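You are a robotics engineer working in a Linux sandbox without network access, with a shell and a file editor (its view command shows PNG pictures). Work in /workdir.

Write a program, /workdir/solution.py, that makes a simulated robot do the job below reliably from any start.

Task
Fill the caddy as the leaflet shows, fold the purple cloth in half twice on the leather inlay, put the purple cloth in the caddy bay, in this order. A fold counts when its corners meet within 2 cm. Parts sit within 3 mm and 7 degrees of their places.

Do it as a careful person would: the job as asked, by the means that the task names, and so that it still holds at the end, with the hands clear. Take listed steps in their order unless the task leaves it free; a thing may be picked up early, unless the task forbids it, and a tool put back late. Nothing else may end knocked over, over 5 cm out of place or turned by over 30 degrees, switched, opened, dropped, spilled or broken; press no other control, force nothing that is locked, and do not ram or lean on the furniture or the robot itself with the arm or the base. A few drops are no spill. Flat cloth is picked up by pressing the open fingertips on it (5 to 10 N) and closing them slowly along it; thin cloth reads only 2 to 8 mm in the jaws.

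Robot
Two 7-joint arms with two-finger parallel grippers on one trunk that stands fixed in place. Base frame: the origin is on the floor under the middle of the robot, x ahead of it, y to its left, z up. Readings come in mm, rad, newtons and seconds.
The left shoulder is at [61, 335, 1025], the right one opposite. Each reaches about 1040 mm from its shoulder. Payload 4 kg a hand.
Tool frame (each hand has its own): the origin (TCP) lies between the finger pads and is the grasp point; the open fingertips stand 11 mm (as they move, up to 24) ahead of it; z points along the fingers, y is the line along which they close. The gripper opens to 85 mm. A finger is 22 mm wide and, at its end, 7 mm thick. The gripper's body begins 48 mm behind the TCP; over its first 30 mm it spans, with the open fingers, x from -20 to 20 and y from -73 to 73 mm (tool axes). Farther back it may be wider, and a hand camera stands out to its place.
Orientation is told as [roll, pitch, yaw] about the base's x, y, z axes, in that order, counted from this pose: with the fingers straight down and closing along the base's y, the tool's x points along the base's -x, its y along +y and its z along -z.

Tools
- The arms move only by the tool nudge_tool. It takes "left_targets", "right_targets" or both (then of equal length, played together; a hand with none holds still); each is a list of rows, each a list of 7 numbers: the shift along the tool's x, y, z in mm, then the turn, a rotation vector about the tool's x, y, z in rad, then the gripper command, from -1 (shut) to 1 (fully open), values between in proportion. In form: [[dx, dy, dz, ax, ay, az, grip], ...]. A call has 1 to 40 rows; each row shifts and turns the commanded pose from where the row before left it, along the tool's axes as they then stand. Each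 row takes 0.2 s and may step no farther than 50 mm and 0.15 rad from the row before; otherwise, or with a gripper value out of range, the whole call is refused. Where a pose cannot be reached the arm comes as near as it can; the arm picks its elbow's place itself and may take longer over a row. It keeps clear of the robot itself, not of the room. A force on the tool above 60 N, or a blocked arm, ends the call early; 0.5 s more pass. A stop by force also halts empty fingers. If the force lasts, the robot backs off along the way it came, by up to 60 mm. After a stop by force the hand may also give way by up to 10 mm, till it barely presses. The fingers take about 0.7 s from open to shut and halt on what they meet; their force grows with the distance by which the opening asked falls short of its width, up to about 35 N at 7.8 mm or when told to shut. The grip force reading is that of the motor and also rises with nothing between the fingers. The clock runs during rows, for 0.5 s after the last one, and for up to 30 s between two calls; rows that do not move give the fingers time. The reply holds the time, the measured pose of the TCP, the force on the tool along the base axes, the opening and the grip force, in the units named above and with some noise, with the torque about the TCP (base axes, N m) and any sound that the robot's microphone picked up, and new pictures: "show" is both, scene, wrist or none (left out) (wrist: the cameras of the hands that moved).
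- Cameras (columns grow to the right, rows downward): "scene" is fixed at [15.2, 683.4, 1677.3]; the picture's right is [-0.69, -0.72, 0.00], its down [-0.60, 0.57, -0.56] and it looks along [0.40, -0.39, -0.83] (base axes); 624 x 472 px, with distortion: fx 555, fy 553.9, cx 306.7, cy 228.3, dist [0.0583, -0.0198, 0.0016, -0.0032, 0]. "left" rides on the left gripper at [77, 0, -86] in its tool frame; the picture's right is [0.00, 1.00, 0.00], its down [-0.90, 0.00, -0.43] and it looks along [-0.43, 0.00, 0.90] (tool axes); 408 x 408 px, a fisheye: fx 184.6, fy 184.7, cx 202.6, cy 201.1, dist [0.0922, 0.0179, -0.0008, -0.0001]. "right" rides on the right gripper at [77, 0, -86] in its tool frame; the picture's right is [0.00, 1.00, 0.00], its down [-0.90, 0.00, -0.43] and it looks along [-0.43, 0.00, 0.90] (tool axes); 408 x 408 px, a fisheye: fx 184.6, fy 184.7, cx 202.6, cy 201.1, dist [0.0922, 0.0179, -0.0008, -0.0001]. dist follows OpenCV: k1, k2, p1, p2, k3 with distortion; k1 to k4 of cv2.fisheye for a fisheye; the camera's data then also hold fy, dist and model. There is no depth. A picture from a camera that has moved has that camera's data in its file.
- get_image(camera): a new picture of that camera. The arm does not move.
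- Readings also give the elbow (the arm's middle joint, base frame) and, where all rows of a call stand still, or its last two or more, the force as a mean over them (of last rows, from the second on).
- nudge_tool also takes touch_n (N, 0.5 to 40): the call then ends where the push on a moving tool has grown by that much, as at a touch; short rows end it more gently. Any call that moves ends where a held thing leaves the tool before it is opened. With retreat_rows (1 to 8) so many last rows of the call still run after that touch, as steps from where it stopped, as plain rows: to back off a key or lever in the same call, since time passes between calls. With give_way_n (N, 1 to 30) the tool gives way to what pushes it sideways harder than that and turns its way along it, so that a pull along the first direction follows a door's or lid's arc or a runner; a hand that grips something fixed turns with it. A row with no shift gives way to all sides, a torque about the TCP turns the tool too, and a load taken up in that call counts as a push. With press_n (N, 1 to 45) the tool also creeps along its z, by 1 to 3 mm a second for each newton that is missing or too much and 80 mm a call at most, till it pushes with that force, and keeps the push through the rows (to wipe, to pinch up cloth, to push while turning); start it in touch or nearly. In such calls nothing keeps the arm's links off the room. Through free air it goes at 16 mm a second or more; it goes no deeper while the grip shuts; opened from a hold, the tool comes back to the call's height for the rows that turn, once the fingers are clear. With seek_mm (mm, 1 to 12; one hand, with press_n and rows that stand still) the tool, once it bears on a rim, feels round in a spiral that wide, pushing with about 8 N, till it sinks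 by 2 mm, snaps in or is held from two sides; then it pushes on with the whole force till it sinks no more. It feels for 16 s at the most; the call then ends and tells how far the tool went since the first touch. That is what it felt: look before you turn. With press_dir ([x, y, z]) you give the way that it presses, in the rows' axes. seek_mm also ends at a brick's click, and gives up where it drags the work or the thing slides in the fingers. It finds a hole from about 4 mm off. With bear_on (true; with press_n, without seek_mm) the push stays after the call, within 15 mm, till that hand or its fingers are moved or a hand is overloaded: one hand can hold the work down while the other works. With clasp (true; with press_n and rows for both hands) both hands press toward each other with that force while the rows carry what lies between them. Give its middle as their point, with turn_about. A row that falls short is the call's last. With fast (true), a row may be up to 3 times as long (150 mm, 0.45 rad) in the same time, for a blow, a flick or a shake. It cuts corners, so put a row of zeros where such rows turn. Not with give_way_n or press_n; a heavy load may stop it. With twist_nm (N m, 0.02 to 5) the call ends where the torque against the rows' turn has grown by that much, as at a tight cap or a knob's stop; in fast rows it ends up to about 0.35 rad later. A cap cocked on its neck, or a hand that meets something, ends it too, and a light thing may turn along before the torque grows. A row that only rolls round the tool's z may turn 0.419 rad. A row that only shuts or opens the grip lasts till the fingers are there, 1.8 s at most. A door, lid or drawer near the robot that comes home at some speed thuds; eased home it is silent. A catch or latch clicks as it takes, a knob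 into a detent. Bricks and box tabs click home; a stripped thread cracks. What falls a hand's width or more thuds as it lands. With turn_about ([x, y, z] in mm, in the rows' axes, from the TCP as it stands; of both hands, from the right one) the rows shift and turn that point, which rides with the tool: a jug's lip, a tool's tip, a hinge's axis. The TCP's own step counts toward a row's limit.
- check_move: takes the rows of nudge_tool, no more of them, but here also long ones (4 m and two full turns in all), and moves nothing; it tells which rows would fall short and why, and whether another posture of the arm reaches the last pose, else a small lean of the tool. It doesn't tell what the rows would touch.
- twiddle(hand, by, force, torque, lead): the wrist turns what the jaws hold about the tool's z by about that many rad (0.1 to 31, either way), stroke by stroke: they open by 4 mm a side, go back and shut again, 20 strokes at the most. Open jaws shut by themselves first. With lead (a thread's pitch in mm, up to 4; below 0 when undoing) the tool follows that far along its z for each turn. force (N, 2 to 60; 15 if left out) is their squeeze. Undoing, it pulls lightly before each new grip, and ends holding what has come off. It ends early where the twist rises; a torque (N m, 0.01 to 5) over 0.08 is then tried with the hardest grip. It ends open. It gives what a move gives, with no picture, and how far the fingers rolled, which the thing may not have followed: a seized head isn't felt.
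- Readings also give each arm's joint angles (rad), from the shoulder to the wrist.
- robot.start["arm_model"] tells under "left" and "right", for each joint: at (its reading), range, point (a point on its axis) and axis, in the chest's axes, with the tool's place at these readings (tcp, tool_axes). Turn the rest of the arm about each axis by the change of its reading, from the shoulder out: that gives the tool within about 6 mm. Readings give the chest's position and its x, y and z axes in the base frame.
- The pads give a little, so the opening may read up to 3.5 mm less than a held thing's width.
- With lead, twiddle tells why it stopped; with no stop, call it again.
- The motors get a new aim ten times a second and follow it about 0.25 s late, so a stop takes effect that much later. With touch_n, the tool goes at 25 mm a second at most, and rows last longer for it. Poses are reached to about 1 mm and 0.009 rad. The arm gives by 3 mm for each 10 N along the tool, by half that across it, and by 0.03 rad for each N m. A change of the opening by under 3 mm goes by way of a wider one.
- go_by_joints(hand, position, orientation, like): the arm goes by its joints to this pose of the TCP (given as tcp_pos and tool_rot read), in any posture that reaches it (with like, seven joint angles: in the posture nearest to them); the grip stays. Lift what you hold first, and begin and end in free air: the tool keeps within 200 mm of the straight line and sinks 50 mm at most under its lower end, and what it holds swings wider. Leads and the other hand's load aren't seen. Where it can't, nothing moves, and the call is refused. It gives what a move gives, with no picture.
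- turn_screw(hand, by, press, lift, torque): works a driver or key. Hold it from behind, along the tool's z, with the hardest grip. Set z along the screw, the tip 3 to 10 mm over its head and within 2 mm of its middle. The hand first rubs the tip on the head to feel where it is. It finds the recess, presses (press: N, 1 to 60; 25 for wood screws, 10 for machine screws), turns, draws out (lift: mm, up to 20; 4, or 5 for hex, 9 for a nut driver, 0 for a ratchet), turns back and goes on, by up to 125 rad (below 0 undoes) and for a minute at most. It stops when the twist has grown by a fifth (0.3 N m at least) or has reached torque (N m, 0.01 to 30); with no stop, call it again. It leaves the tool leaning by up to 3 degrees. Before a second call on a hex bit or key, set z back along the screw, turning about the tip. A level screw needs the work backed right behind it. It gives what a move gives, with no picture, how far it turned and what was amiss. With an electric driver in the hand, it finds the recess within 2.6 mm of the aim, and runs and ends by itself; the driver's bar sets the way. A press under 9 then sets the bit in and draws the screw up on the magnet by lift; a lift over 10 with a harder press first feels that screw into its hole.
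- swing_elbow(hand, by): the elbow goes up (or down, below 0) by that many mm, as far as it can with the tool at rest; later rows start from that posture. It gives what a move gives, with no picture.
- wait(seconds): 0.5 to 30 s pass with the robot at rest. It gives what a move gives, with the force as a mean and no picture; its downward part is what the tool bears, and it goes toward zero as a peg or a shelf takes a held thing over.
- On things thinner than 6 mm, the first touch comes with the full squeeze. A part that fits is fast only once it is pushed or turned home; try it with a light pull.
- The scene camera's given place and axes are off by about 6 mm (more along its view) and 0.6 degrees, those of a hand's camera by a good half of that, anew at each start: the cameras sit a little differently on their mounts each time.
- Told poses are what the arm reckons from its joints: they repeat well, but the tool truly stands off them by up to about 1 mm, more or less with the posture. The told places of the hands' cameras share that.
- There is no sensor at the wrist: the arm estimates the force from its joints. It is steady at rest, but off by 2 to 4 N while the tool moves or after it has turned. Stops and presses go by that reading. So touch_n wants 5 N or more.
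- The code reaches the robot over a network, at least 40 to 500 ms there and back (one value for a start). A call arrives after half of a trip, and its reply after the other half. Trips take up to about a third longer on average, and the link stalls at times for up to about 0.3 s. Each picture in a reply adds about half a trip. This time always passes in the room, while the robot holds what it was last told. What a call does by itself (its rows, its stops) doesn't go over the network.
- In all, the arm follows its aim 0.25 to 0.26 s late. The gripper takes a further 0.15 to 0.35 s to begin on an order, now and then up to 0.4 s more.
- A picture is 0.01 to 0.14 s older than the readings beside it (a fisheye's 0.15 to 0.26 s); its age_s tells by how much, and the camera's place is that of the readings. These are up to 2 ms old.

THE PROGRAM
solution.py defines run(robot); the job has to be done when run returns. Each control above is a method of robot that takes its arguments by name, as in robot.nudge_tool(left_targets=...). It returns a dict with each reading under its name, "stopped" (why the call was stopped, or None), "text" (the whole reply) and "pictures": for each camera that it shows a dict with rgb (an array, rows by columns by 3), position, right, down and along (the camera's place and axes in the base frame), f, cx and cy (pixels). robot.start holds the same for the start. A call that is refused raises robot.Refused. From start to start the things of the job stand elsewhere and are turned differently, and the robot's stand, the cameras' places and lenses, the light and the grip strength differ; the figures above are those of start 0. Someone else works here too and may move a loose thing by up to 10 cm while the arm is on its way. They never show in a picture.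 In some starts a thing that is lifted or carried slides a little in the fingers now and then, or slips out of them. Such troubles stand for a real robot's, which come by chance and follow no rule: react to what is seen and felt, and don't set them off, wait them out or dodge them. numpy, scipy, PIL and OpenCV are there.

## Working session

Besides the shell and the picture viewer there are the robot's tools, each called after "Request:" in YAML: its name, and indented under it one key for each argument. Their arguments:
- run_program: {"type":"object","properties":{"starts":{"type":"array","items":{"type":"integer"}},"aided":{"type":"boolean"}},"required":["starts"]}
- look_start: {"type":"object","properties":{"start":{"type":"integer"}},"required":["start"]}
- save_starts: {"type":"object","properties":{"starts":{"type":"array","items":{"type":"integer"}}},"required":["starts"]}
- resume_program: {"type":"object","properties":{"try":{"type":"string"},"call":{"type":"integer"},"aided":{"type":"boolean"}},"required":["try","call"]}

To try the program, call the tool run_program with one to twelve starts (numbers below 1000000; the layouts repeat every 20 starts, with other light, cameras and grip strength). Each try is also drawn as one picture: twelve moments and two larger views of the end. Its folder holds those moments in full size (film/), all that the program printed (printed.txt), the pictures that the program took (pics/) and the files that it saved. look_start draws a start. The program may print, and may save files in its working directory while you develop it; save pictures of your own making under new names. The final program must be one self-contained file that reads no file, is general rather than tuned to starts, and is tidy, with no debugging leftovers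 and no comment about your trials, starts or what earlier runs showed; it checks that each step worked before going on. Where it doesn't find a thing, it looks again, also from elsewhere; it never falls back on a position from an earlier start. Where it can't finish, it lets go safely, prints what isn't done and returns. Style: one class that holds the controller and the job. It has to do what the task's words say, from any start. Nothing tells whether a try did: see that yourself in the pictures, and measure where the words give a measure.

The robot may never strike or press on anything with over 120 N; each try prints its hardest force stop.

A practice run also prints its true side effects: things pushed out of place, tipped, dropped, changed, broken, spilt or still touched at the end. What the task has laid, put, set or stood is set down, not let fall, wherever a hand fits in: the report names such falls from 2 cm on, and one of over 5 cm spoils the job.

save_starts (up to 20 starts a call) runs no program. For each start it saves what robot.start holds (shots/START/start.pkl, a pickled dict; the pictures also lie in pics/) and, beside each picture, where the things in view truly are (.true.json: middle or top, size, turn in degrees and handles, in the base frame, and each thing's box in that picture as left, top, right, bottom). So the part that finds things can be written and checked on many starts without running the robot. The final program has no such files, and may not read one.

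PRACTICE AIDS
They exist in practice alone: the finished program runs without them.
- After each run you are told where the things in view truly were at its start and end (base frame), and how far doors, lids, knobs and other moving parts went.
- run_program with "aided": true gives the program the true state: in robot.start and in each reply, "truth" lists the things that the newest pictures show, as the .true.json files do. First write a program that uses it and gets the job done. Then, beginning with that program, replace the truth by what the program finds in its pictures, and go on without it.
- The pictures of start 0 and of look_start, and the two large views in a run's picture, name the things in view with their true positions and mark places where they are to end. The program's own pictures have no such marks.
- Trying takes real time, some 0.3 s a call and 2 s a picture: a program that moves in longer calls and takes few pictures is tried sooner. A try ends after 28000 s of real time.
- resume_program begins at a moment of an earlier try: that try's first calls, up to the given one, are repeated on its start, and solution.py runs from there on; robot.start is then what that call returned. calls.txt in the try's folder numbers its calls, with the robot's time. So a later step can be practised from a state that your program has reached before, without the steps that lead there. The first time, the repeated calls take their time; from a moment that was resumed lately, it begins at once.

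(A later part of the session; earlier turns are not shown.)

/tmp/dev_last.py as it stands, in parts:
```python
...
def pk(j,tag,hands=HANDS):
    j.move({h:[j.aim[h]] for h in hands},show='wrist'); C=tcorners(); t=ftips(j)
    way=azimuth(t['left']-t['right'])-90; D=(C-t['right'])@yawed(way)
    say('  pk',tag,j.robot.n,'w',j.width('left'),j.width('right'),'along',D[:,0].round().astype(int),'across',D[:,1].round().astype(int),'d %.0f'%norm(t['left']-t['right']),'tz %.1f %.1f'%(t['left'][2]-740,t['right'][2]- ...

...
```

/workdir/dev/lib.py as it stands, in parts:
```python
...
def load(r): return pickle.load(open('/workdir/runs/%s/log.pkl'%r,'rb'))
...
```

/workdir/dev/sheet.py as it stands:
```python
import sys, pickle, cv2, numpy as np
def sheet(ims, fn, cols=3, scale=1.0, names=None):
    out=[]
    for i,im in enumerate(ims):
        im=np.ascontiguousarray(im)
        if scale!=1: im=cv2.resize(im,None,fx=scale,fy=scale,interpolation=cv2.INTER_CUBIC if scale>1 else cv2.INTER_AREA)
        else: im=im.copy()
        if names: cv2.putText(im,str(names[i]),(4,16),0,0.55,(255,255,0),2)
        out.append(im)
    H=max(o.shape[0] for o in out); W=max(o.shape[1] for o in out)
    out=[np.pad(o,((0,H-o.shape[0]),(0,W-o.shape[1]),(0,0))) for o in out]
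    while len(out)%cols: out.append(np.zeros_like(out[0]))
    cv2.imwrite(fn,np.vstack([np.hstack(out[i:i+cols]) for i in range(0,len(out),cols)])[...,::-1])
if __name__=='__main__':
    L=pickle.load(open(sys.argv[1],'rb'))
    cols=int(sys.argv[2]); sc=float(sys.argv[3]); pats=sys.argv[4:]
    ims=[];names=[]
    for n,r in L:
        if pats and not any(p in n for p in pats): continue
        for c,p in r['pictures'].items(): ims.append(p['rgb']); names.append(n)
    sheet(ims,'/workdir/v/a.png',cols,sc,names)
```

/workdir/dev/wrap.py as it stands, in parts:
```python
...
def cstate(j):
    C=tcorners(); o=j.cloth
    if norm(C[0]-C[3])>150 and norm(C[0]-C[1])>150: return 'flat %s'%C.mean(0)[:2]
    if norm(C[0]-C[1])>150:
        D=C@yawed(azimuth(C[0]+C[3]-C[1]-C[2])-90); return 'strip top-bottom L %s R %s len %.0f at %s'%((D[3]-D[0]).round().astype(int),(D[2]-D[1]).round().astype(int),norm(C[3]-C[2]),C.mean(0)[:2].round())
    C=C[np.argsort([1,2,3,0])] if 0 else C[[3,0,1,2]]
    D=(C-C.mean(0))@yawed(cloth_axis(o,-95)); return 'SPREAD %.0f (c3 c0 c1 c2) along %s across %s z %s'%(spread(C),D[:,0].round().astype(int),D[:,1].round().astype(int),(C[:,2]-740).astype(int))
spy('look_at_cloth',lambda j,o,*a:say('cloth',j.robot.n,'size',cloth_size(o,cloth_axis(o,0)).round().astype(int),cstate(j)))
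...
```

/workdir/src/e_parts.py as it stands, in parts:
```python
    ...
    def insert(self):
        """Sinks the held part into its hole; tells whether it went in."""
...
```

```bash
cd /workdir; cat src/b_geom.py src/d_ctl.py; cat dev/m33.py
```

```text
# ---------------------------------------------------------------- geometry

def norm(v):
    return np.linalg.norm(v, axis=-1)


def unit(v):
    return v / (norm(v)[..., None] + 1e-12)


def wrap(angle, period=360):
    return (angle + period / 2) % period - period / 2


def toward(angle):
    """The level unit vector with this azimuth."""
    a = np.radians(angle)
    return np.stack([np.cos(a), np.sin(a), 0 * a], -1)


def azimuth(v):
    return np.degrees(np.arctan2(v[..., 1], v[..., 0]))


def yawed(angle):
    return Rotation.from_euler('z', angle, degrees=True).as_matrix()


def placed(spot, points):
    """Points given on a thing, in the base frame; spot is the thing's [x, y, z, yaw]."""
    return spot[:3] + np.asarray(points, float) @ yawed(spot[3]).T


def raised(pose, by):
    return pose + np.array([0, 0, by, 0, 0, 0])


def tool_axes(pose):
    angles = np.asarray(pose, float)[..., [3, 5, 4]] * [1, 1, -1]
    axes = Rotation.from_euler('ZXY', angles.reshape(-1, 3), degrees=True).as_matrix() @ FINGERS_DOWN
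    return axes.reshape(*angles.shape, 3)


def wrist_of(pose):
    return pose[..., :3] - HAND_LENGTH * tool_axes(pose)[..., 2]


def poses_at(point, headings, tilts):
    return np.array([[*point, heading, tilt, 0] for heading in headings for tilt in tilts], float)


def camera_over(point, z, angles):
    """The pose with its TCP at the height z and its camera straight above the point."""
    return np.r_[(point - tool_axes([0, 0, 0, *angles]) @ CAMERA_PLACE)[:2], z, angles]


def tip_length(opening):
    """How far the fingertips stand ahead of the TCP."""
    return max(11.0, np.sqrt(57.15 ** 2 - (opening / 2 - 5) ** 2) - 32.8)


def tips_at(point, angles, opening=0.0):
    """The pose with the middle of the fingertips over the point and their lowest edge level with it."""
    pose = np.concatenate(np.broadcast_arrays(point, angles), -1, dtype=float)
    axes = tool_axes(pose)
    pose[..., :3] -= axes[..., 2] * tip_length(opening)
    pose[..., 2] += abs(axes[..., 2, :2]) @ [10, opening / 2 + 6]
    return pose


def arm_strain(shoulder, poses):
    """For each pose, 0 where the arm stands easily, rising to 1 near a joint's end or a straight wrist."""
    poses = np.atleast_2d(poses)
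    axes = tool_axes(poses)
    fingers, camera = axes[:, :, 2], axes[:, :, 0]
    reach = wrist_of(poses) - shoulder
    span, out = norm(reach), unit(reach)
    sideways = unit(np.cross(UP, out))
    bend = np.clip((FOREARM ** 2 + span ** 2 - UPPER_ARM ** 2) / (2 * FOREARM * span), -1, 1)[:, None]
    forearm = out * bend - np.cross(out, sideways) * np.sqrt(1 - bend ** 2)
    pitch = np.degrees(np.arccos(np.clip((forearm * fingers).sum(1), -1, 1)))
    hinge = unit(np.cross(forearm, fingers) + 0.3 * sideways)
    twist = np.degrees(np.arctan2((camera * hinge).sum(1), (camera * np.cross(fingers, hinge)).sum(1)))
    return np.max([0 * span, (span - 650) / 60, (350 - span) / 70, (abs(twist) - 100) / 38,
                   (pitch - 92) / 18, (35 - pitch) / 25], 0)


def hand_clearance(poses, opening, points):
    """For each pose, the least distance between the hand with its camera and the points."""
    poses = np.atleast_2d(poses)
    tip, half = tip_length(opening), opening / 2
    boxes = np.array([  # from and to along the tool's x, half the size along its y, from and to along its z
        (-11, 11, half + 7.5, tip - 18, tip), (-14, 14, half + 14, tip - 38, tip - 18),
        (-20, 20, half + 31, tip - 60, tip - 38), (-38, 38, 73, -140, tip - 60),
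        (0, 100, 45, -140, -70), (-65, 65, 65, -330, -110)])
    local = np.einsum('npi,nij->npj', points - poses[:, None, :3], tool_axes(poses))
    x, y, z = (local[..., i, None] for i in range(3))
    gaps = (np.maximum(boxes[:, 0] - x, x - boxes[:, 1]), abs(y) - boxes[:, 2],
            np.maximum(boxes[:, 3] - z, z - boxes[:, 4]))
    return np.sqrt(sum(np.maximum(gap, 0) ** 2 for gap in gaps).min(axis=(1, 2)))


def hull_points(part, foot, axis=UP):
    """Points spread over the surface of a part."""
    first = unit(np.cross(axis, [0.6, 0.8, 0.01]))
    ring = toward(np.arange(0, 360, 30.0))[:, :2] @ np.array([first, np.cross(axis, first)])
    heights = np.linspace(0, part.height, 7)
    radii = [max(r for low, high, r, _ in part.bands if low - 6 <= h <= high + 6) for h in heights]
    return np.vstack([foot + h * axis + r * ring for h, r in zip(heights, radii)])


class CaddyJob:
    """The controller of both arms and the job that they do."""

    def __init__(self, robot):
        self.robot = robot
        self.reply = robot.start
        chest, chest_axes = np.array(self.reply['chest position']), np.array(self.reply['chest axes'])
        self.shoulder, self.aim, self.opening = {}, {}, {}
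        for hand in HANDS:
            model = robot.start['arm_model'][hand]
            self.shoulder[hand] = chest + np.array(model['point'][1]) @ chest_axes
            self.opening[hand] = FULL_OPENING
            spin = np.sign(np.dot(model['axis'][6], -np.array(model['tool_axes'][2])))
            heading = self.bearing(hand, self.reply[hand + '_tcp_pos'])
            heading += spin * np.degrees(self.reply[hand + '_joint angles'][6])
            self.aim[hand] = np.r_[0, 0, 0, heading, 0, 0]
            self.aim[hand] = self.pose(hand)
        self.mount, self.cast = np.zeros(7), np.zeros(2)
        self.inlay = self.caddy = self.leaflet = self.leaflet_points = self.held = self.cloth = None
        self.waiting = list(PARTS)  # the parts that are not in the caddy yet
        self.seen = {}  # where they were last seen

    # ------------------------------------------------------------ controller

    def bearing(self, hand, point):
        return azimuth(np.asarray(point, float)[:3] - self.shoulder[hand])

    def facing(self, hand, point, heading):
        """The heading, counted so that turning to it keeps the last joint off its end."""
        bearing = self.bearing(hand, point)
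        return bearing + wrap(heading - bearing)

    def pose(self, hand):
        axes = Rotation.from_euler('xyz', self.reply[hand + '_tool_rot']).as_matrix() @ yawed(180)
        heading, roll, dip = Rotation.from_matrix(axes).as_euler('ZXY', degrees=True)
        heading = self.aim[hand][3] + wrap(heading - self.aim[hand][3])
        return np.r_[self.reply[hand + '_tcp_pos'], heading, -dip, roll]

    def width(self, hand):
        return self.reply[hand + '_grip_width']

    def rows(self, paths, step, turn=0.14):
        """The rows that lead the hands together through their poses (each with or without an opening)."""
        rows = {hand: [] for hand in paths}
        at = {hand: np.r_[self.aim[hand], self.opening[hand]] for hand in paths}
        for goals in zip(*paths.values()):
            goals = {hand: np.r_[goal, at[hand][6]][:7] for hand, goal in zip(paths, goals)}
            count = max(max(norm(goals[h][:3] - at[h][:3]) / step,
                            np.radians(abs(goals[h][3:6] - at[h][3:6]).sum()) / turn) for h in paths)
            for hand, goal in goals.items():
                poses = np.linspace(at[hand], goal, max(1, int(np.ceil(count))) + 1)
                axes = tool_axes(poses)
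                shifts = np.einsum('ni,nij->nj', np.diff(poses[:, :3], axis=0), axes[:-1])
                turns = Rotation.from_matrix(axes[:-1].transpose(0, 2, 1) @ axes[1:]).as_rotvec()
                grip = float(np.clip(2 * goal[6] / FULL_OPENING - 1, -1, 1))
                rows[hand] += [[*map(float, s), *map(float, t), grip] for s, t in zip(shifts, turns)]
            at = goals
        return rows, at

    def move(self, paths, step=45.0, rest=0, **options):
        """Plays the paths; tells whether they were played to their end."""
        rows, ends = self.rows(paths, step)
        for hand in paths:
            rows[hand] += [[0.0] * 6 + rows[hand][-1][6:]] * rest
        for first in range(0, len(rows[hand]), 40):
            targets = {hand + '_targets': rows[hand][first:first + 40] for hand in paths}
            self.reply = self.robot.nudge_tool(**targets, **options)
            whole = not self.reply['stopped'] and 'out of reach' not in self.reply['text']
            if not whole:
                break
        for hand, end in ends.items():
            self.aim[hand], self.opening[hand] = end[:6], end[6]
            error = self.pose(hand) - end[:6]
            settled = whole and 'press_n' not in options and norm(error[:3]) < 3
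            self.aim[hand] = end[:6] + error * (0.5 if settled else 1.0)
        return whole

    def in_reach(self, paths):
        rows, _ = self.rows(paths, 150, 0.4)
        return 'short' not in self.robot.check_move(**{hand + '_targets': rows[hand] for hand in paths})['text']

    def go(self, hand, *poses, **options):
        """Leads a hand through free air."""
        if not self.move({hand: poses}, **options):
            raise Trouble(f"the {hand} hand did not get there: {self.reply['stopped'] or 'out of reach'}")

    def feel(self, hand, pose, force=8):
        """Leads a hand gently toward a pose; tells whether it touched something on the way."""
        return not self.move({hand: [pose]}, step=10, touch_n=force)

    def settle(self, goals, within=0.4):
        """Trims the hands until they read their goals."""
        for _ in range(3):
            if all(norm(self.pose(hand)[:3] - goal[:3]) < within for hand, goal in goals.items()):
                break
            self.move({hand: [goal] for hand, goal in goals.items()}, rest=1)

    def set_jaws(self, hands, opening, rest=3, **options):
        return self.move({hand: [np.r_[self.aim[hand], opening]] for hand in hands}, rest=rest, **options)

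    def awkwardness(self, hand, poses, opening, obstacles, room=20.0):
        """For each pose, a cost of the arm's strain and of a tight fit; 10 and more means that it won't do."""
        strain = np.maximum(arm_strain(self.shoulder[hand], poses),
                            1 + (wrist_of(poses)[:, 1] - self.inlay[1] - SIDE_ROOM) / 60)
        clearance = hand_clearance(poses, opening, obstacles)
        tightness = np.maximum(0, 1 - clearance / room)
        return strain + strain ** 2 + 2.5 * tightness + 10 * (strain > 1) + 10 * (clearance < 1)

    def lift_elbow(self, hand):
        """Swings an elbow that stands out sideways up again, to keep it off the walls."""
        sideways = unit(np.cross(UP, wrist_of(self.aim[hand]) - self.shoulder[hand]))
        if abs((self.reply[hand + '_elbow'] - self.shoulder[hand]) @ sideways) > 110:
            self.reply = self.robot.swing_elbow(hand=hand, by=250)

    def travel(self, hand, goal, step=45.0):
        """Leads a hand over the parts and round the leaflet to a pose."""
        start = self.aim[hand]
        first, last = (raised(pose, max(0, CLEAR_Z - 15 - pose[2])) for pose in (start, goal[:6]))
        middle = (first + last) / 2
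        if self.leaflet is not None:
            def cost(back):
                via = middle - [back, 0, 0, 0, 0, 0]
                poses = np.vstack([np.linspace(first, via, 8), np.linspace(via, last, 8)])
                return self.awkwardness(hand, poses, FULL_OPENING, self.leaflet_points, 50).mean() + abs(back) / 900
            middle[0] -= min((0, 50, 100, 160, 220, -60, -120), key=cost)
        if first[2] > start[2] + 5:
            self.go(hand, first, step=step)
        self.lift_elbow(hand)
        self.go(hand, np.r_[middle, goal[6:]], last, goal[:6], step=step)

    def ease_arm(self, hand, pose):
        """Takes a free hand to a pose in the open, or as near as it gets, and gives its arm an easy posture."""
        self.move({hand: [raised(self.aim[hand], max(0, CLEAR_Z + 80 - self.aim[hand][2]))]})
        with suppress(Trouble):
            self.travel(hand, pose)
        here = self.reply[hand + '_tcp_pos'], self.reply[hand + '_tool_rot']
        if abs(np.subtract(self.reply[hand + '_joint angles'], EASY_JOINTS))[[2, 4, 5]].max() > 0.6:
            with suppress(self.robot.Refused):
                self.reply = self.robot.go_by_joints(hand=hand, position=here[0], orientation=here[1], like=EASY_JOINTS)
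                self.aim[hand] = self.pose(hand)

    def look(self, pose=None):
        """What the left hand's camera sees, from a pose or from where it is."""
        if pose is not None:
            joints = self.reply['left_joint angles']
            if not self.held and (abs(joints[0]) > 2.0 or joints[5] < 0.2):
                self.ease_arm('left', HOME['left'])
            self.travel('left', np.asarray(pose, float))
        self.move({'left': [self.aim['left']]}, show='wrist')
        return View(self.reply, self.mount, self.cast)
def main(j):
    global FOLDS
    skew,=variant()
    FOLDS=(FOLDS[0],FOLDS[1]._replace(skew=skew))
    spy('are_even',lambda j,o,f,fold:say('    flaps',f.round().astype(int).tolist(),o))
    spy('look_at_cloth',lambda j,o,*a:say('    top',int(T['purple cloth']['top_z']-740),T['purple cloth']['lies_open']))
    watch(); j.work()
```

```bash
cd /workdir; ls runs | sed 's/_.*//' | sort -u | tail -12 | tr '\n' ' '; echo; for r in 094 095 096 098 099 100 101 102; do echo "--- $r"; for R in runs/${r}_*; do [ -f $R/notes.txt ] && echo "${R##*start} $(grep -m1 VARIANT $R/notes.txt | cut -c9-22) | $(grep strip $R/notes.txt | head -1 | sed -E 's/.*top-bottom //; s/ len.*//; s/ +/ /g') | $(grep -m1 SPREAD $R/notes.txt | sed -E 's/.*SPREAD //; s/\(c3 c0 c1 c2\) //; s/ z .*//; s/ +/ /g; s/along/al/; s/across/ac/')"; done; done 2>/dev/null | cut -c1-130
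```

```text
091 092 093 094 095 096 097 098 099 100 101 102 
--- 094
600 11 2,3,12,-25 |  | 
601 10 0,3,12,-25 | L [10 12 -1] R [-26 12 -1] | 56 al [-4 15 -5 -5] ac [ -6 -23 29 0]
602 6 0,3,0,-10 | L [ 8 0 -1] R [ 1 1 -1] | 13 al [-5 -3 6 3] ac [ 3 -7 1 3]
603 4 0,0,24,10 | L [ 5 11 -1] R [-24 -2 -1] | 
604 3 2,3,24,-10 | L [ 8 -5 -1] R [ 9 -3 0] | 
605 8 0,6,36,10 | L [10 -6 -1] R [11 -8 -1] | 30 al [ 6 3 6 -14] ac [ 2 -6 -9 13]
606 1 2,None,24,10 | L [11 -1 -1] R [ 0 1 -3] | 
607 5 2,6,24,10 | L [10 -3 -1] R [ 6 -1 -1] | 
609 7 2,None,24,-1 | L [25 6 0] R [ 1 7 -1] | 19 al [-6 1 4 1] ac [ 6 -11 -1 6]
610 9 2,0,36,10 | L [ 8 -3 -1] R [ 6 -2 0] | 26 al [ 0 0 3 -2] ac [ -4 -14 6 12]
611 2 0,6,0,-10 | L [ 8 -2 -1] R [ 4 -2 0] | 15 al [-2 -2 6 -2] ac [-2 -7 0 8]
613 0 0,3,24,10 | L [ 5 -3 -1] R [ 7 -2 0] | 14 al [-2 -2 7 -3] ac [ 1 -6 -3 7]
--- 095
221  |  | 
227  |  | 
270  |  | 
273  |  | 
301  |  | 
332  |  | 
386  |  | 
603  |  | 
606  |  | 
609  |  | 
--- 096
621 0 0.3, | L [12 1 -1] R [-19 2 -1] | 43 al [ -2 16 8 -22] ac [ 3 -15 9 3]
623 0 0.3, | L [11 -2 -1] R [5 0 0] | 15 al [-2 -3 5 1] ac [ 7 0 -6 -1]
624 0 0.3, | L [11 -2 -1] R [ 4 -1 0] | 14 al [-2 -3 7 -3] ac [ 4 -2 -6 5]
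626 0 0.3, | L [10 0 -1] R [ 4 0 -1] | 13 al [-1 -2 4 -1] ac [ 6 -7 -3 5]
629 1 1.9, | L [10 -1 -1] R [ 4 0 -1] | 41 al [-6 2 2 3] ac [ 19 4 -2 -20]
630 0 0.3, | L [ 8 -2 -1] R [ 3 -1 0] | 11 al [-3 -3 6 -1] ac [ 2 -2 -3 3]
634 1 1.9, | L [ 9 -2 -1] R [ 5 -1 0] | 22 al [-3 -3 5 1] ac [11 4 -9 -6]
635 1 1.9, | L [10 -1 -1] R [3 0 0] | 29 al [-3 0 5 -2] ac [ 15 5 -13 -8]
636 1 1.9, | L [ 9 -2 -1] R [ 3 -1 0] | 19 al [-2 -2 7 -3] ac [ 8 0 -8 1]
637 1 1.9, | L [10 -1 -1] R [ 2 -1 0] | 25 al [-2 0 3 -1] ac [ 14 4 -11 -7]
638 0 0.3, | L [ 9 -3 -1] R [14 -3 0] | 31 al [ 3 0 9 -12] ac [ 3 -5 -11 13]
639 1 1.9, | L [10 -2 -1] R [ 4 -1 0] | 32 al [-3 -2 6 -1] ac [ 16 7 -15 -8]
--- 098
624 0 [(45,0,0,80, |  | 14 al [-2 -3 7 -3] ac [ 4 -2 -6 5]
--- 099
624 1 [(0,10,12,60 |  | 14 al [-2 -3 7 -3] ac [ 4 -2 -6 5]
--- 100
624 2 [(90,10,0,80 |  | 14 al [-2 -3 7 -3] ac [ 4 -2 -6 5]
--- 101
720 2 (15,'T'),[(0 | L [10 -2 -1] R [ 4 -1 0] | 16 al [-3 -2 6 -1] ac [ 2 -8 -1 8]
721 2 (15,'T'),[(0 | L [11 -1 -1] R [ 4 0 -1] | 16 al [-3 -1 4 0] ac [ 1 -9 0 7]
722 3 (-15,'S'),[( | L [10 -2 -1] R [ 4 0 -1] | 10 al [ 0 -2 3 -1] ac [ 4 -3 -5 4]
723 1 (0,'S'),[(-1 | L [10 -2 -1] R [ 5 -1 0] | 14 al [-2 -1 4 0] ac [ 1 -8 0 7]
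724 0 (0,'T'),[(15 | L [10 -2 -1] R [4 0 0] | 14 al [-3 -1 5 -1] ac [ 1 -8 0 6]
725 0 (0,'T'),[(15 | L [ 9 -3 -1] R [15 -2 0] | 13 al [ 1 1 5 -8] ac [ 7 0 -4 -3]
726 3 (-15,'S'),[( | L [ 9 -4 -1] R [ 5 -2 0] | 15 al [-2 -2 5 -1] ac [ 1 -7 -1 8]
727 0 (0,'T'),[(15 |  | 
728 3 (-15,'S'),[( | L [10 -2 -1] R [ 3 0 -1] | 24 al [-2 -3 6 0] ac [ -2 -10 -3 14]
729 1 (0,'S'),[(-1 | L [ 9 -2 -1] R [ 6 -2 0] | 16 al [-1 -4 7 -3] ac [ 6 2 -7 -2]
730 1 (0,'S'),[(-1 | L [ 9 -2 -1] R [ 5 -1 0] | 20 al [-2 -2 3 1] ac [ -2 -10 3 9]
735 2 (15,'T'),[(0 | L [ 9 -2 -1] R [4 0 0] | 13 al [-5 -3 6 2] ac [ 2 -7 0 5]
--- 102
727 3 [(10,12,16), | L [11 -4 -1] R [ 8 -2 0] | 15 al [ 2 1 2 -5] ac [ 9 -4 -6 2]
731 10 [(38,12,9), | L [ 8 -2 -1] R [ 5 1 -1] | 12 al [-4 -3 5 2] ac [ 3 -7 0 4]
732 11 [(38,12,16) | L [ 9 -2 -1] R [ 5 -1 0] | 15 al [-1 -2 4 -1] ac [ 0 -8 0 7]
733 2 [(10,12,9),( | L [10 -1 -1] R [4 0 0] | 19 al [-2 0 4 -2] ac [ -1 -10 2 9]
734 0 [(10,0,9),(2 | L [ 9 -3 -1] R [ 5 -2 0] | 11 al [-2 -3 5 -1] ac [ 4 -2 -4 1]
736 7 [(25,12,16), | L [ 9 -1 -1] R [ 4 0 -1] | 19 al [-3 -2 5 0] ac [ -1 -10 1 9]
737 8 [(38,0,9),(1 | L [ 9 0 -1] R [ 2 0 -1] | 11 al [-1 0 4 -4] ac [ 6 -2 -4 -1]
738 9 [(38,0,16),( | L [ 8 -2 -1] R [ 4 -1 0] | 13 al [-2 -1 4 -1] ac [ 1 -8 1 5]
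739 4 [(25,0,9),(3 | L [ 7 -6 -1] R [16 -6 0] | 47 al [ 7 5 2 -14] ac [ -8 -19 2 24]
741 5 [(25,0,16),( | L [ 7 -5 -1] R [18 -5 0] | 41 al [ 6 3 5 -15] ac [ -6 -15 -1 22]
746 6 [(25,12,9),( | L [11 -2 -1] R [ 4 0 -1] | 18 al [-3 -2 6 -2] ac [ 1 -9 -1 9]
748 1 [(10,0,16),( | L [10 -1 -1] R [5 0 0] | 20 al [ 0 0 5 -5] ac [-1 -9 -2 11]
```

```bash
cd /workdir; for R in runs/096_* runs/101_* runs/102_*; do python - $R <<'P'
import sys,re
R=sys.argv[1]; L=open(R+'/notes.txt').read().split('\n')
i=[k for k,l in enumerate(L) if 'strip' in l]
if i:
    i=i[0]; pre=L[:i]
    lay=[l for l in pre if l.startswith('  lay')]; fl=[l for l in pre if 'flaps' in l]; pk=[l for l in pre if 'pk pinched' in l]; cl=[l for l in pre if l.startswith('cloth')]
    sq=lambda s:re.sub(r' +',' ',s).replace('[ ','[')
    s=int(R.split('start')[-1])
    print(s,s%20,'n%d'%len(lay),sq(L[i].split('top-bottom')[1].split('len')[0]),sq(L[i].split('size')[1].split('strip')[0]),'|',sq(lay[-1][9:]).replace('lean ','').replace('half ',''),'|',sq(fl[-1][10:-5]) if fl else '','|',sq(pk[-1].split(' w ')[1].split(' d ')[0]).replace('along','').replace('across',''))
P
done
```

```text
621 1 n7  L [12 1 -1] R [-19 2 -1]   [132 251]  |  [340. 200. 0.] [10, 10] 114 | [[105, 105], [90, 100]]  | 2.1 2.1  [-107 -91 102 108]  [235 -14 -22 228]
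623 3 n1  L [11 -2 -1] R [5 0 0]   [129 259]  |  [340. 200. 0.] [10, 10] 117 | [[101, 106], [101, 110]] | 1.9 1.9  [-107 -106 108 105]  [245 -5 -8 242]
624 4 n1  L [11 -2 -1] R [4 -1 0]   [130 258]  |  [340. 200. 0.] [10, 10] 117 | [[102, 106], [102, 101]] | 2.1 2.1  [-107 -107 111 105]  [245 -5 -5 243]
626 6 n1  L [10 0 -1] R [4 0 -1]   [130 258]  |  [340. 237.2 0. ] [10, 10] 117 | [[102, 106], [106, 106]] | 2.0 2.0  [-108 -110 108 106]  [247 -3 -6 245]
629 9 n1  L [10 -1 -1] R [4 0 -1]   [128 259]  |  [340. 200. 0.] [10, 10] 117 | [[101, 106], [102, 108]] | 1.9 1.9  [-108 -107 109 106]  [245 -5 -7 243]
630 10 n1  L [8 -2 -1] R [3 -1 0]   [130 257]  |  [340. 176.4 -8. ] [10, 10] 117 | [[100, 105], [102, 112]] | 2.8 2.4  [-108 -105 112 106]  [245 -5 -5 244]
634 14 n1  L [9 -2 -1] R [5 -1 0]   [129 257]  |  [340. 200. 0.] [10, 15] 117 | [[102, 107], [102, 111]] | 2.1 2.1  [-109 -108 108 104]  [244 -5 -7 243]
635 15 n1  L [10 -1 -1] R [3 0 0]   [129 256]  |  [356. 236.6 0. ] [10, 10] 117 | [[101, 108], [100, 110]] | 2.1 2.1  [-108 -106 111 106]  [243 -7 -7 242]
636 16 n1  L [9 -2 -1] R [3 -1 0]   [129 258]  |  [340. 200. 0.] [10, 10] 117 | [[102, 105], [103, 109]] | 2.0 2.0  [-108 -107 108 105]  [246 -5 -7 243]
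637 17 n1  L [10 -1 -1] R [2 -1 0]   [130 257]  |  [356. 173.2 0. ] [10, 10] 117 | [[101, 108], [101, 109]] | 1.9 1.9  [-108 -107 108 106]  [245 -5 -7 242]
638 18 n1  L [9 -3 -1] R [14 -3 0]   [130 260]  |  [340. 200. 0.] [10, 10] 117 | [[99, 108], [99, 110]] | 1.9 1.9  [-107 -105 111 105]  [243 -6 -6 243]
639 19 n1  L [10 -2 -1] R [4 -1 0]   [128 256]  |  [340. 200. 0.] [10, 10] 116 | [[102, 106], [100, 102]] | 2.3 2.3  [-107 -106 112 105]  [244 -6 -6 243]
720 0 n1  L [10 -2 -1] R [4 -1 0]   [128 258]  |  [340. 233.2 0. ] [10, 10] 116 | [[102, 106], [101, 109]] | 2.1 2.4  [-109 -105 112 104]  [243 -7 -6 243]
721 1 n1  L [11 -1 -1] R [4 0 -1]   [129 258]  |  [340. 200. 0.] [10, 10] 117 | [[102, 106], [101, 109]] | 2.0 2.4  [-108 -106 108 105]  [243 -6 -8 241]
722 2 n1  L [10 -2 -1] R [4 0 -1]   [130 258]  |  [340. 179.1 -8. ] [10, 10] 117 | [[102, 106], [102, 108]] | 2.9 2.3  [-107 -107 108 105]  [244 -5 -7 242]
723 3 n1  L [10 -2 -1] R [5 -1 0]   [129 257]  |  [340. 200. 0.] [10, 10] 117 | [[102, 105], [100, 111]] | 2.4 2.4  [-108 -106 112 104]  [244 -6 -6 243]
724 4 n1  L [10 -2 -1] R [4 0 0]   [129 257]  |  [340. 200. 0.] [10, 10] 117 | [[101, 106], [101, 113]] | 1.9 2.8  [-108 -105 112 104]  [242 -8 -6 243]
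725 5 n1  L [9 -3 -1] R [15 -2 0]   [130 259]  |  [356. 200. 0.] [10, 10] 117 | [[100, 106], [100, 111]] | 1.9 1.9  [-108 -106 111 105]  [244 -7 -6 243]
726 6 n1  L [9 -4 -1] R [5 -2 0]   [129 259]  |  [340. 233.1 0. ] [10, 10] 116 | [[106, 105], [100, 109]] | 2.0 2.0  [-112 -107 107 103]  [243 -7 -5 243]
728 8 n1  L [10 -2 -1] R [3 0 -1]   [130 257]  |  [340. 200. 0.] [10, 10] 117 | [[101, 106], [99, 109]] | 2.4 3.3  [-107 -104 112 105]  [242 -7 -6 243]
729 9 n1  L [9 -2 -1] R [6 -2 0]   [128 255]  |  [340. 200. 0.] [10, 10] 116 | [[102, 106], [102, 110]] | 2.0 2.0  [-108 -106 110 105]  [243 -7 -7 243]
730 10 n1  L [9 -2 -1] R [5 -1 0]   [130 257]  |  [340. 179.3 -8. ] [10, 10] 117 | [[101, 107], [101, 109]] | 2.0 2.0  [-108 -107 108 105]  [245 -5 -7 242]
735 15 n1  L [9 -2 -1] R [4 0 0]   [129 258]  |  [356. 233.9 0. ] [10, 10] 117 | [[100, 107], [101, 109]] | 2.8 2.4  [-106 -107 107 106]  [244 -6 -8 241]
727 7 n1  L [11 -4 -1] R [8 -2 0]   [129 256]  |  [340. 200. 0.] [10, 15] 116 | [[101, 108], [101, 111]] | 2.0 2.0  [-108 -104 113 104]  [243 -8 -7 242]
731 11 n1  L [8 -2 -1] R [5 1 -1]   [128 258]  |  [340. 176.7 -8. ] [10, 10] 116 | [[104, 105], [103, 108]] | 2.0 2.0  [-111 -107 108 105]  [244 -6 -6 243]
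732 12 n1  L [9 -2 -1] R [5 -1 0]   [128 256]  |  [340. 179.9 -8. ] [10, 10] 116 | [[101, 106], [102, 108]] | 2.1 2.1  [-108 -107 109 106]  [244 -6 -8 242]
733 13 n1  L [10 -1 -1] R [4 0 0]   [129 257]  |  [356. 170.5 0. ] [10, 10] 117 | [[101, 106], [102, 110]] | 1.9 1.9  [-109 -107 111 105]  [244 -6 -5 244]
734 14 n1  L [9 -3 -1] R [5 -2 0]   [130 257]  |  [340. 200. 0.] [10, 15] 117 | [[101, 108], [100, 110]] | 2.9 2.6  [-106 -106 112 106]  [245 -6 -7 242]
736 16 n1  L [9 -1 -1] R [4 0 -1]   [130 257]  |  [340. 200. 0.] [10, 10] 117 | [[102, 107], [101, 109]] | 2.0 2.0  [-109 -106 111 105]  [244 -6 -5 244]
737 17 n1  L [9 0 -1] R [2 0 -1]   [129 256]  |  [356. 173.3 0. ] [10, 10] 117 | [[101, 109], [99, 112]] | 2.9 2.9  [-108 -104 112 105]  [241 -9 -8 241]
738 18 n1  L [8 -2 -1] R [4 -1 0]   [129 257]  |  [340. 200. 0.] [10, 10] 117 | [[103, 107], [103, 108]] | 2.0 2.0  [-109 -109 108 104]  [245 -5 -6 243]
739 19 n1  L [7 -6 -1] R [16 -6 0]   [130 258]  |  [340. 200. 0.] [10, 10] 116 | [[105, 106], [103, 103]] | 1.9 4.3  [-110 -104 112 105]  [242 -8 -7 243]
741 1 n1  L [7 -5 -1] R [18 -5 0]   [130 258]  |  [340. 200. 0.] [10, 10] 116 | [[102, 104], [103, 109]] | 2.0 2.0  [-107 -105 111 106]  [243 -7 -7 242]
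746 6 n1  L [11 -2 -1] R [4 0 -1]   [129 258]  |  [340. 233.4 0. ] [10, 10] 116 | [[102, 106], [100, 106]] | 2.4 2.4  [-108 -108 108 105]  [243 -6 -9 241]
748 8 n1  L [10 -1 -1] R [5 0 0]   [129 259]  |  [340. 200. 0.] [10, 10] 117 | [[102, 105], [103, 107]] | 2.0 2.7  [-108 -108 107 105]  [244 -5 -8 242]
```

```bash
cd /workdir; cat dev/lastpics.py; cat dev/strips.py; cat dev/pick.py; grep -n "hang\|laid" runs/096_*start638/notes.txt runs/096_*start636/notes.txt
```

```text
# lastpics.py run [starts] -> for each start the looks at the cloth from straight above
import sys,glob,json,cv2,numpy as np,os
sys.path.insert(0,'/workdir/dev')
from sheet import sheet
from PIL import Image
ims=[];names=[]
for run in sorted(glob.glob('/workdir/runs/%s_*'%sys.argv[1])):
    if len(sys.argv)>2 and run[-3:] not in sys.argv[2:]: continue
    F=[f for f in sorted(glob.glob(run+'/pics/*_left.png')) if abs(json.load(open(f[:-3]+'json'))['position'][2]-987)<10]
    G=[f for f,g in zip(F,F[1:]+['999']) if int(os.path.basename(g)[:3])-int(os.path.basename(f)[:3])>2]
    for f in G[-4:]:
        im=np.array(Image.open(f).convert('RGB'))[40:240,90:310]; ims.append(im); names.append(run[-3:]+' '+os.path.basename(f)[:3])
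sheet(ims,'/workdir/v/a.png',8,0.85,names)
# strips.py which run... -> the straight-down looks at the cloth (strip / square)
import sys,glob,json,cv2,numpy as np,os
sys.path.insert(0,'/workdir/dev')
from sheet import sheet
from PIL import Image
ims=[];names=[]
lo,hi={'strip':(13500,24000),'square':(5000,13500)}[sys.argv[1]]
for run in sorted(sum([glob.glob('/workdir/runs/%s*'%a) for a in sys.argv[2:]],[])):
    for f in sorted(glob.glob(run+'/pics/*_left.json')):
        d=json.load(open(f))
        if not(abs(d['position'][2]-987)<5 and d['along'][2]<-0.88 and abs(d['right'][0])<0.02): continue
        im=np.array(Image.open(f[:-4]+'png').convert('RGB')); x=im.astype(int)
        m=((x[...,2]-x[...,1]>18)&(x[...,0]>x[...,1])).astype(np.uint8); m=cv2.morphologyEx(m,cv2.MORPH_OPEN,np.ones((5,5)))
        if lo*1.0<m.sum()<hi*1.0:
            ys,xs=np.nonzero(m); cy,cx=int(ys.mean()),int(xs.mean()); w=125 if sys.argv[1]=='strip' else 80
            ims.append(im[max(0,cy-80):cy+80,cx-w:cx+w]); names.append(run[-3:]+' '+os.path.basename(f)[:3]+' %d'%m.sum())
print(names)
sheet(ims,'/workdir/v/a.png',4 if sys.argv[1]=='strip' else 6,1.6,names)
# pick.py cols scale run:n,n,... -> v/a.png
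import sys,pickle
sys.path.insert(0,'/workdir/dev')
from sheet import sheet
ims=[];names=[]
for a in sys.argv[3:]:
    run,ns=a.split(':'); ns=[int(x) for x in ns.split(',')]
    for t,r in pickle.load(open('/workdir/runs/%s/log.pkl'%run,'rb')):
        if r['n'] in ns:
            for c,p in r['pictures'].items(): ims.append(p['rgb']); names.append('%s %d %s'%(run[-3:],r['n'],c[0]))
sheet(ims,'/workdir/v/a.png',int(sys.argv[1]),float(sys.argv[2]),names)
runs/096_start638/notes.txt:29:    hang 201 w 1.9 1.9 al [11  7  2  3] ac [242 244  -5  -5] z [18 11 11 11]
runs/096_start638/notes.txt:30:    laid 203 w 1.9 1.9 al [-102 -111 -107  -93] ac [239 242  -7 -10] z [1 2 1 1]
runs/096_start638/notes.txt:37:    hang 229 w 2.8 2.8 al [-19 -25  33  -3] ac [ -1  -4 -10  10] z [20 18 18  1]
runs/096_start638/notes.txt:38:    laid 231 w 2.8 2.8 al [ -91  -95  -87 -105] ac [  3  -3 -11  14] z [2 3 1 1]
runs/096_start636/notes.txt:26:    hang 181 w 2.0 2.0 al [ 9  8 -2  4] ac [240 243  -6  -7] z [16  9 11 11]
runs/096_start636/notes.txt:27:    laid 183 w 2.0 2.0 al [-102 -111 -109 -105] ac [243 245  -5  -6] z [1 2 1 1]
runs/096_start636/notes.txt:33:    hang 207 w 2.8 3.6 al [-10 -21  20   3] ac [ 5  2 -9 -5] z [16 17 18 12]
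runs/096_start636/notes.txt:34:    laid 209 w 2.8 3.6 al [-94 -94 -84 -94] ac [  3  -5 -15  -5] z [3 3 1 1]
```

```bash
cd /workdir; python - <<'P'
import sys,pickle
sys.path.insert(0,'/workdir/dev')
from sheet import sheet
ims=[];names=[]
for run,ns in (('096_start638',(201,203)),('096_start636',(181,183))):
    LOG=pickle.load(open('/workdir/runs/%s/log.pkl'%run,'rb'))
    for t,r in LOG:
        if r['n'] in ns: ims.append(r['pictures']['right']['rgb']); names.append('%s %d R'%(run[-3:],r['n']))
    r=[r for t,r in LOG if r['n']>ns[1] and 'look_at_cloth' in t][0]
    ims.append(r['pictures']['left']['rgb']); names.append('%s %d top'%(run[-3:],r['n']))
sheet(ims,'/workdir/v/a.png',3,1.3,names)
P
```

```text
(no output)
```

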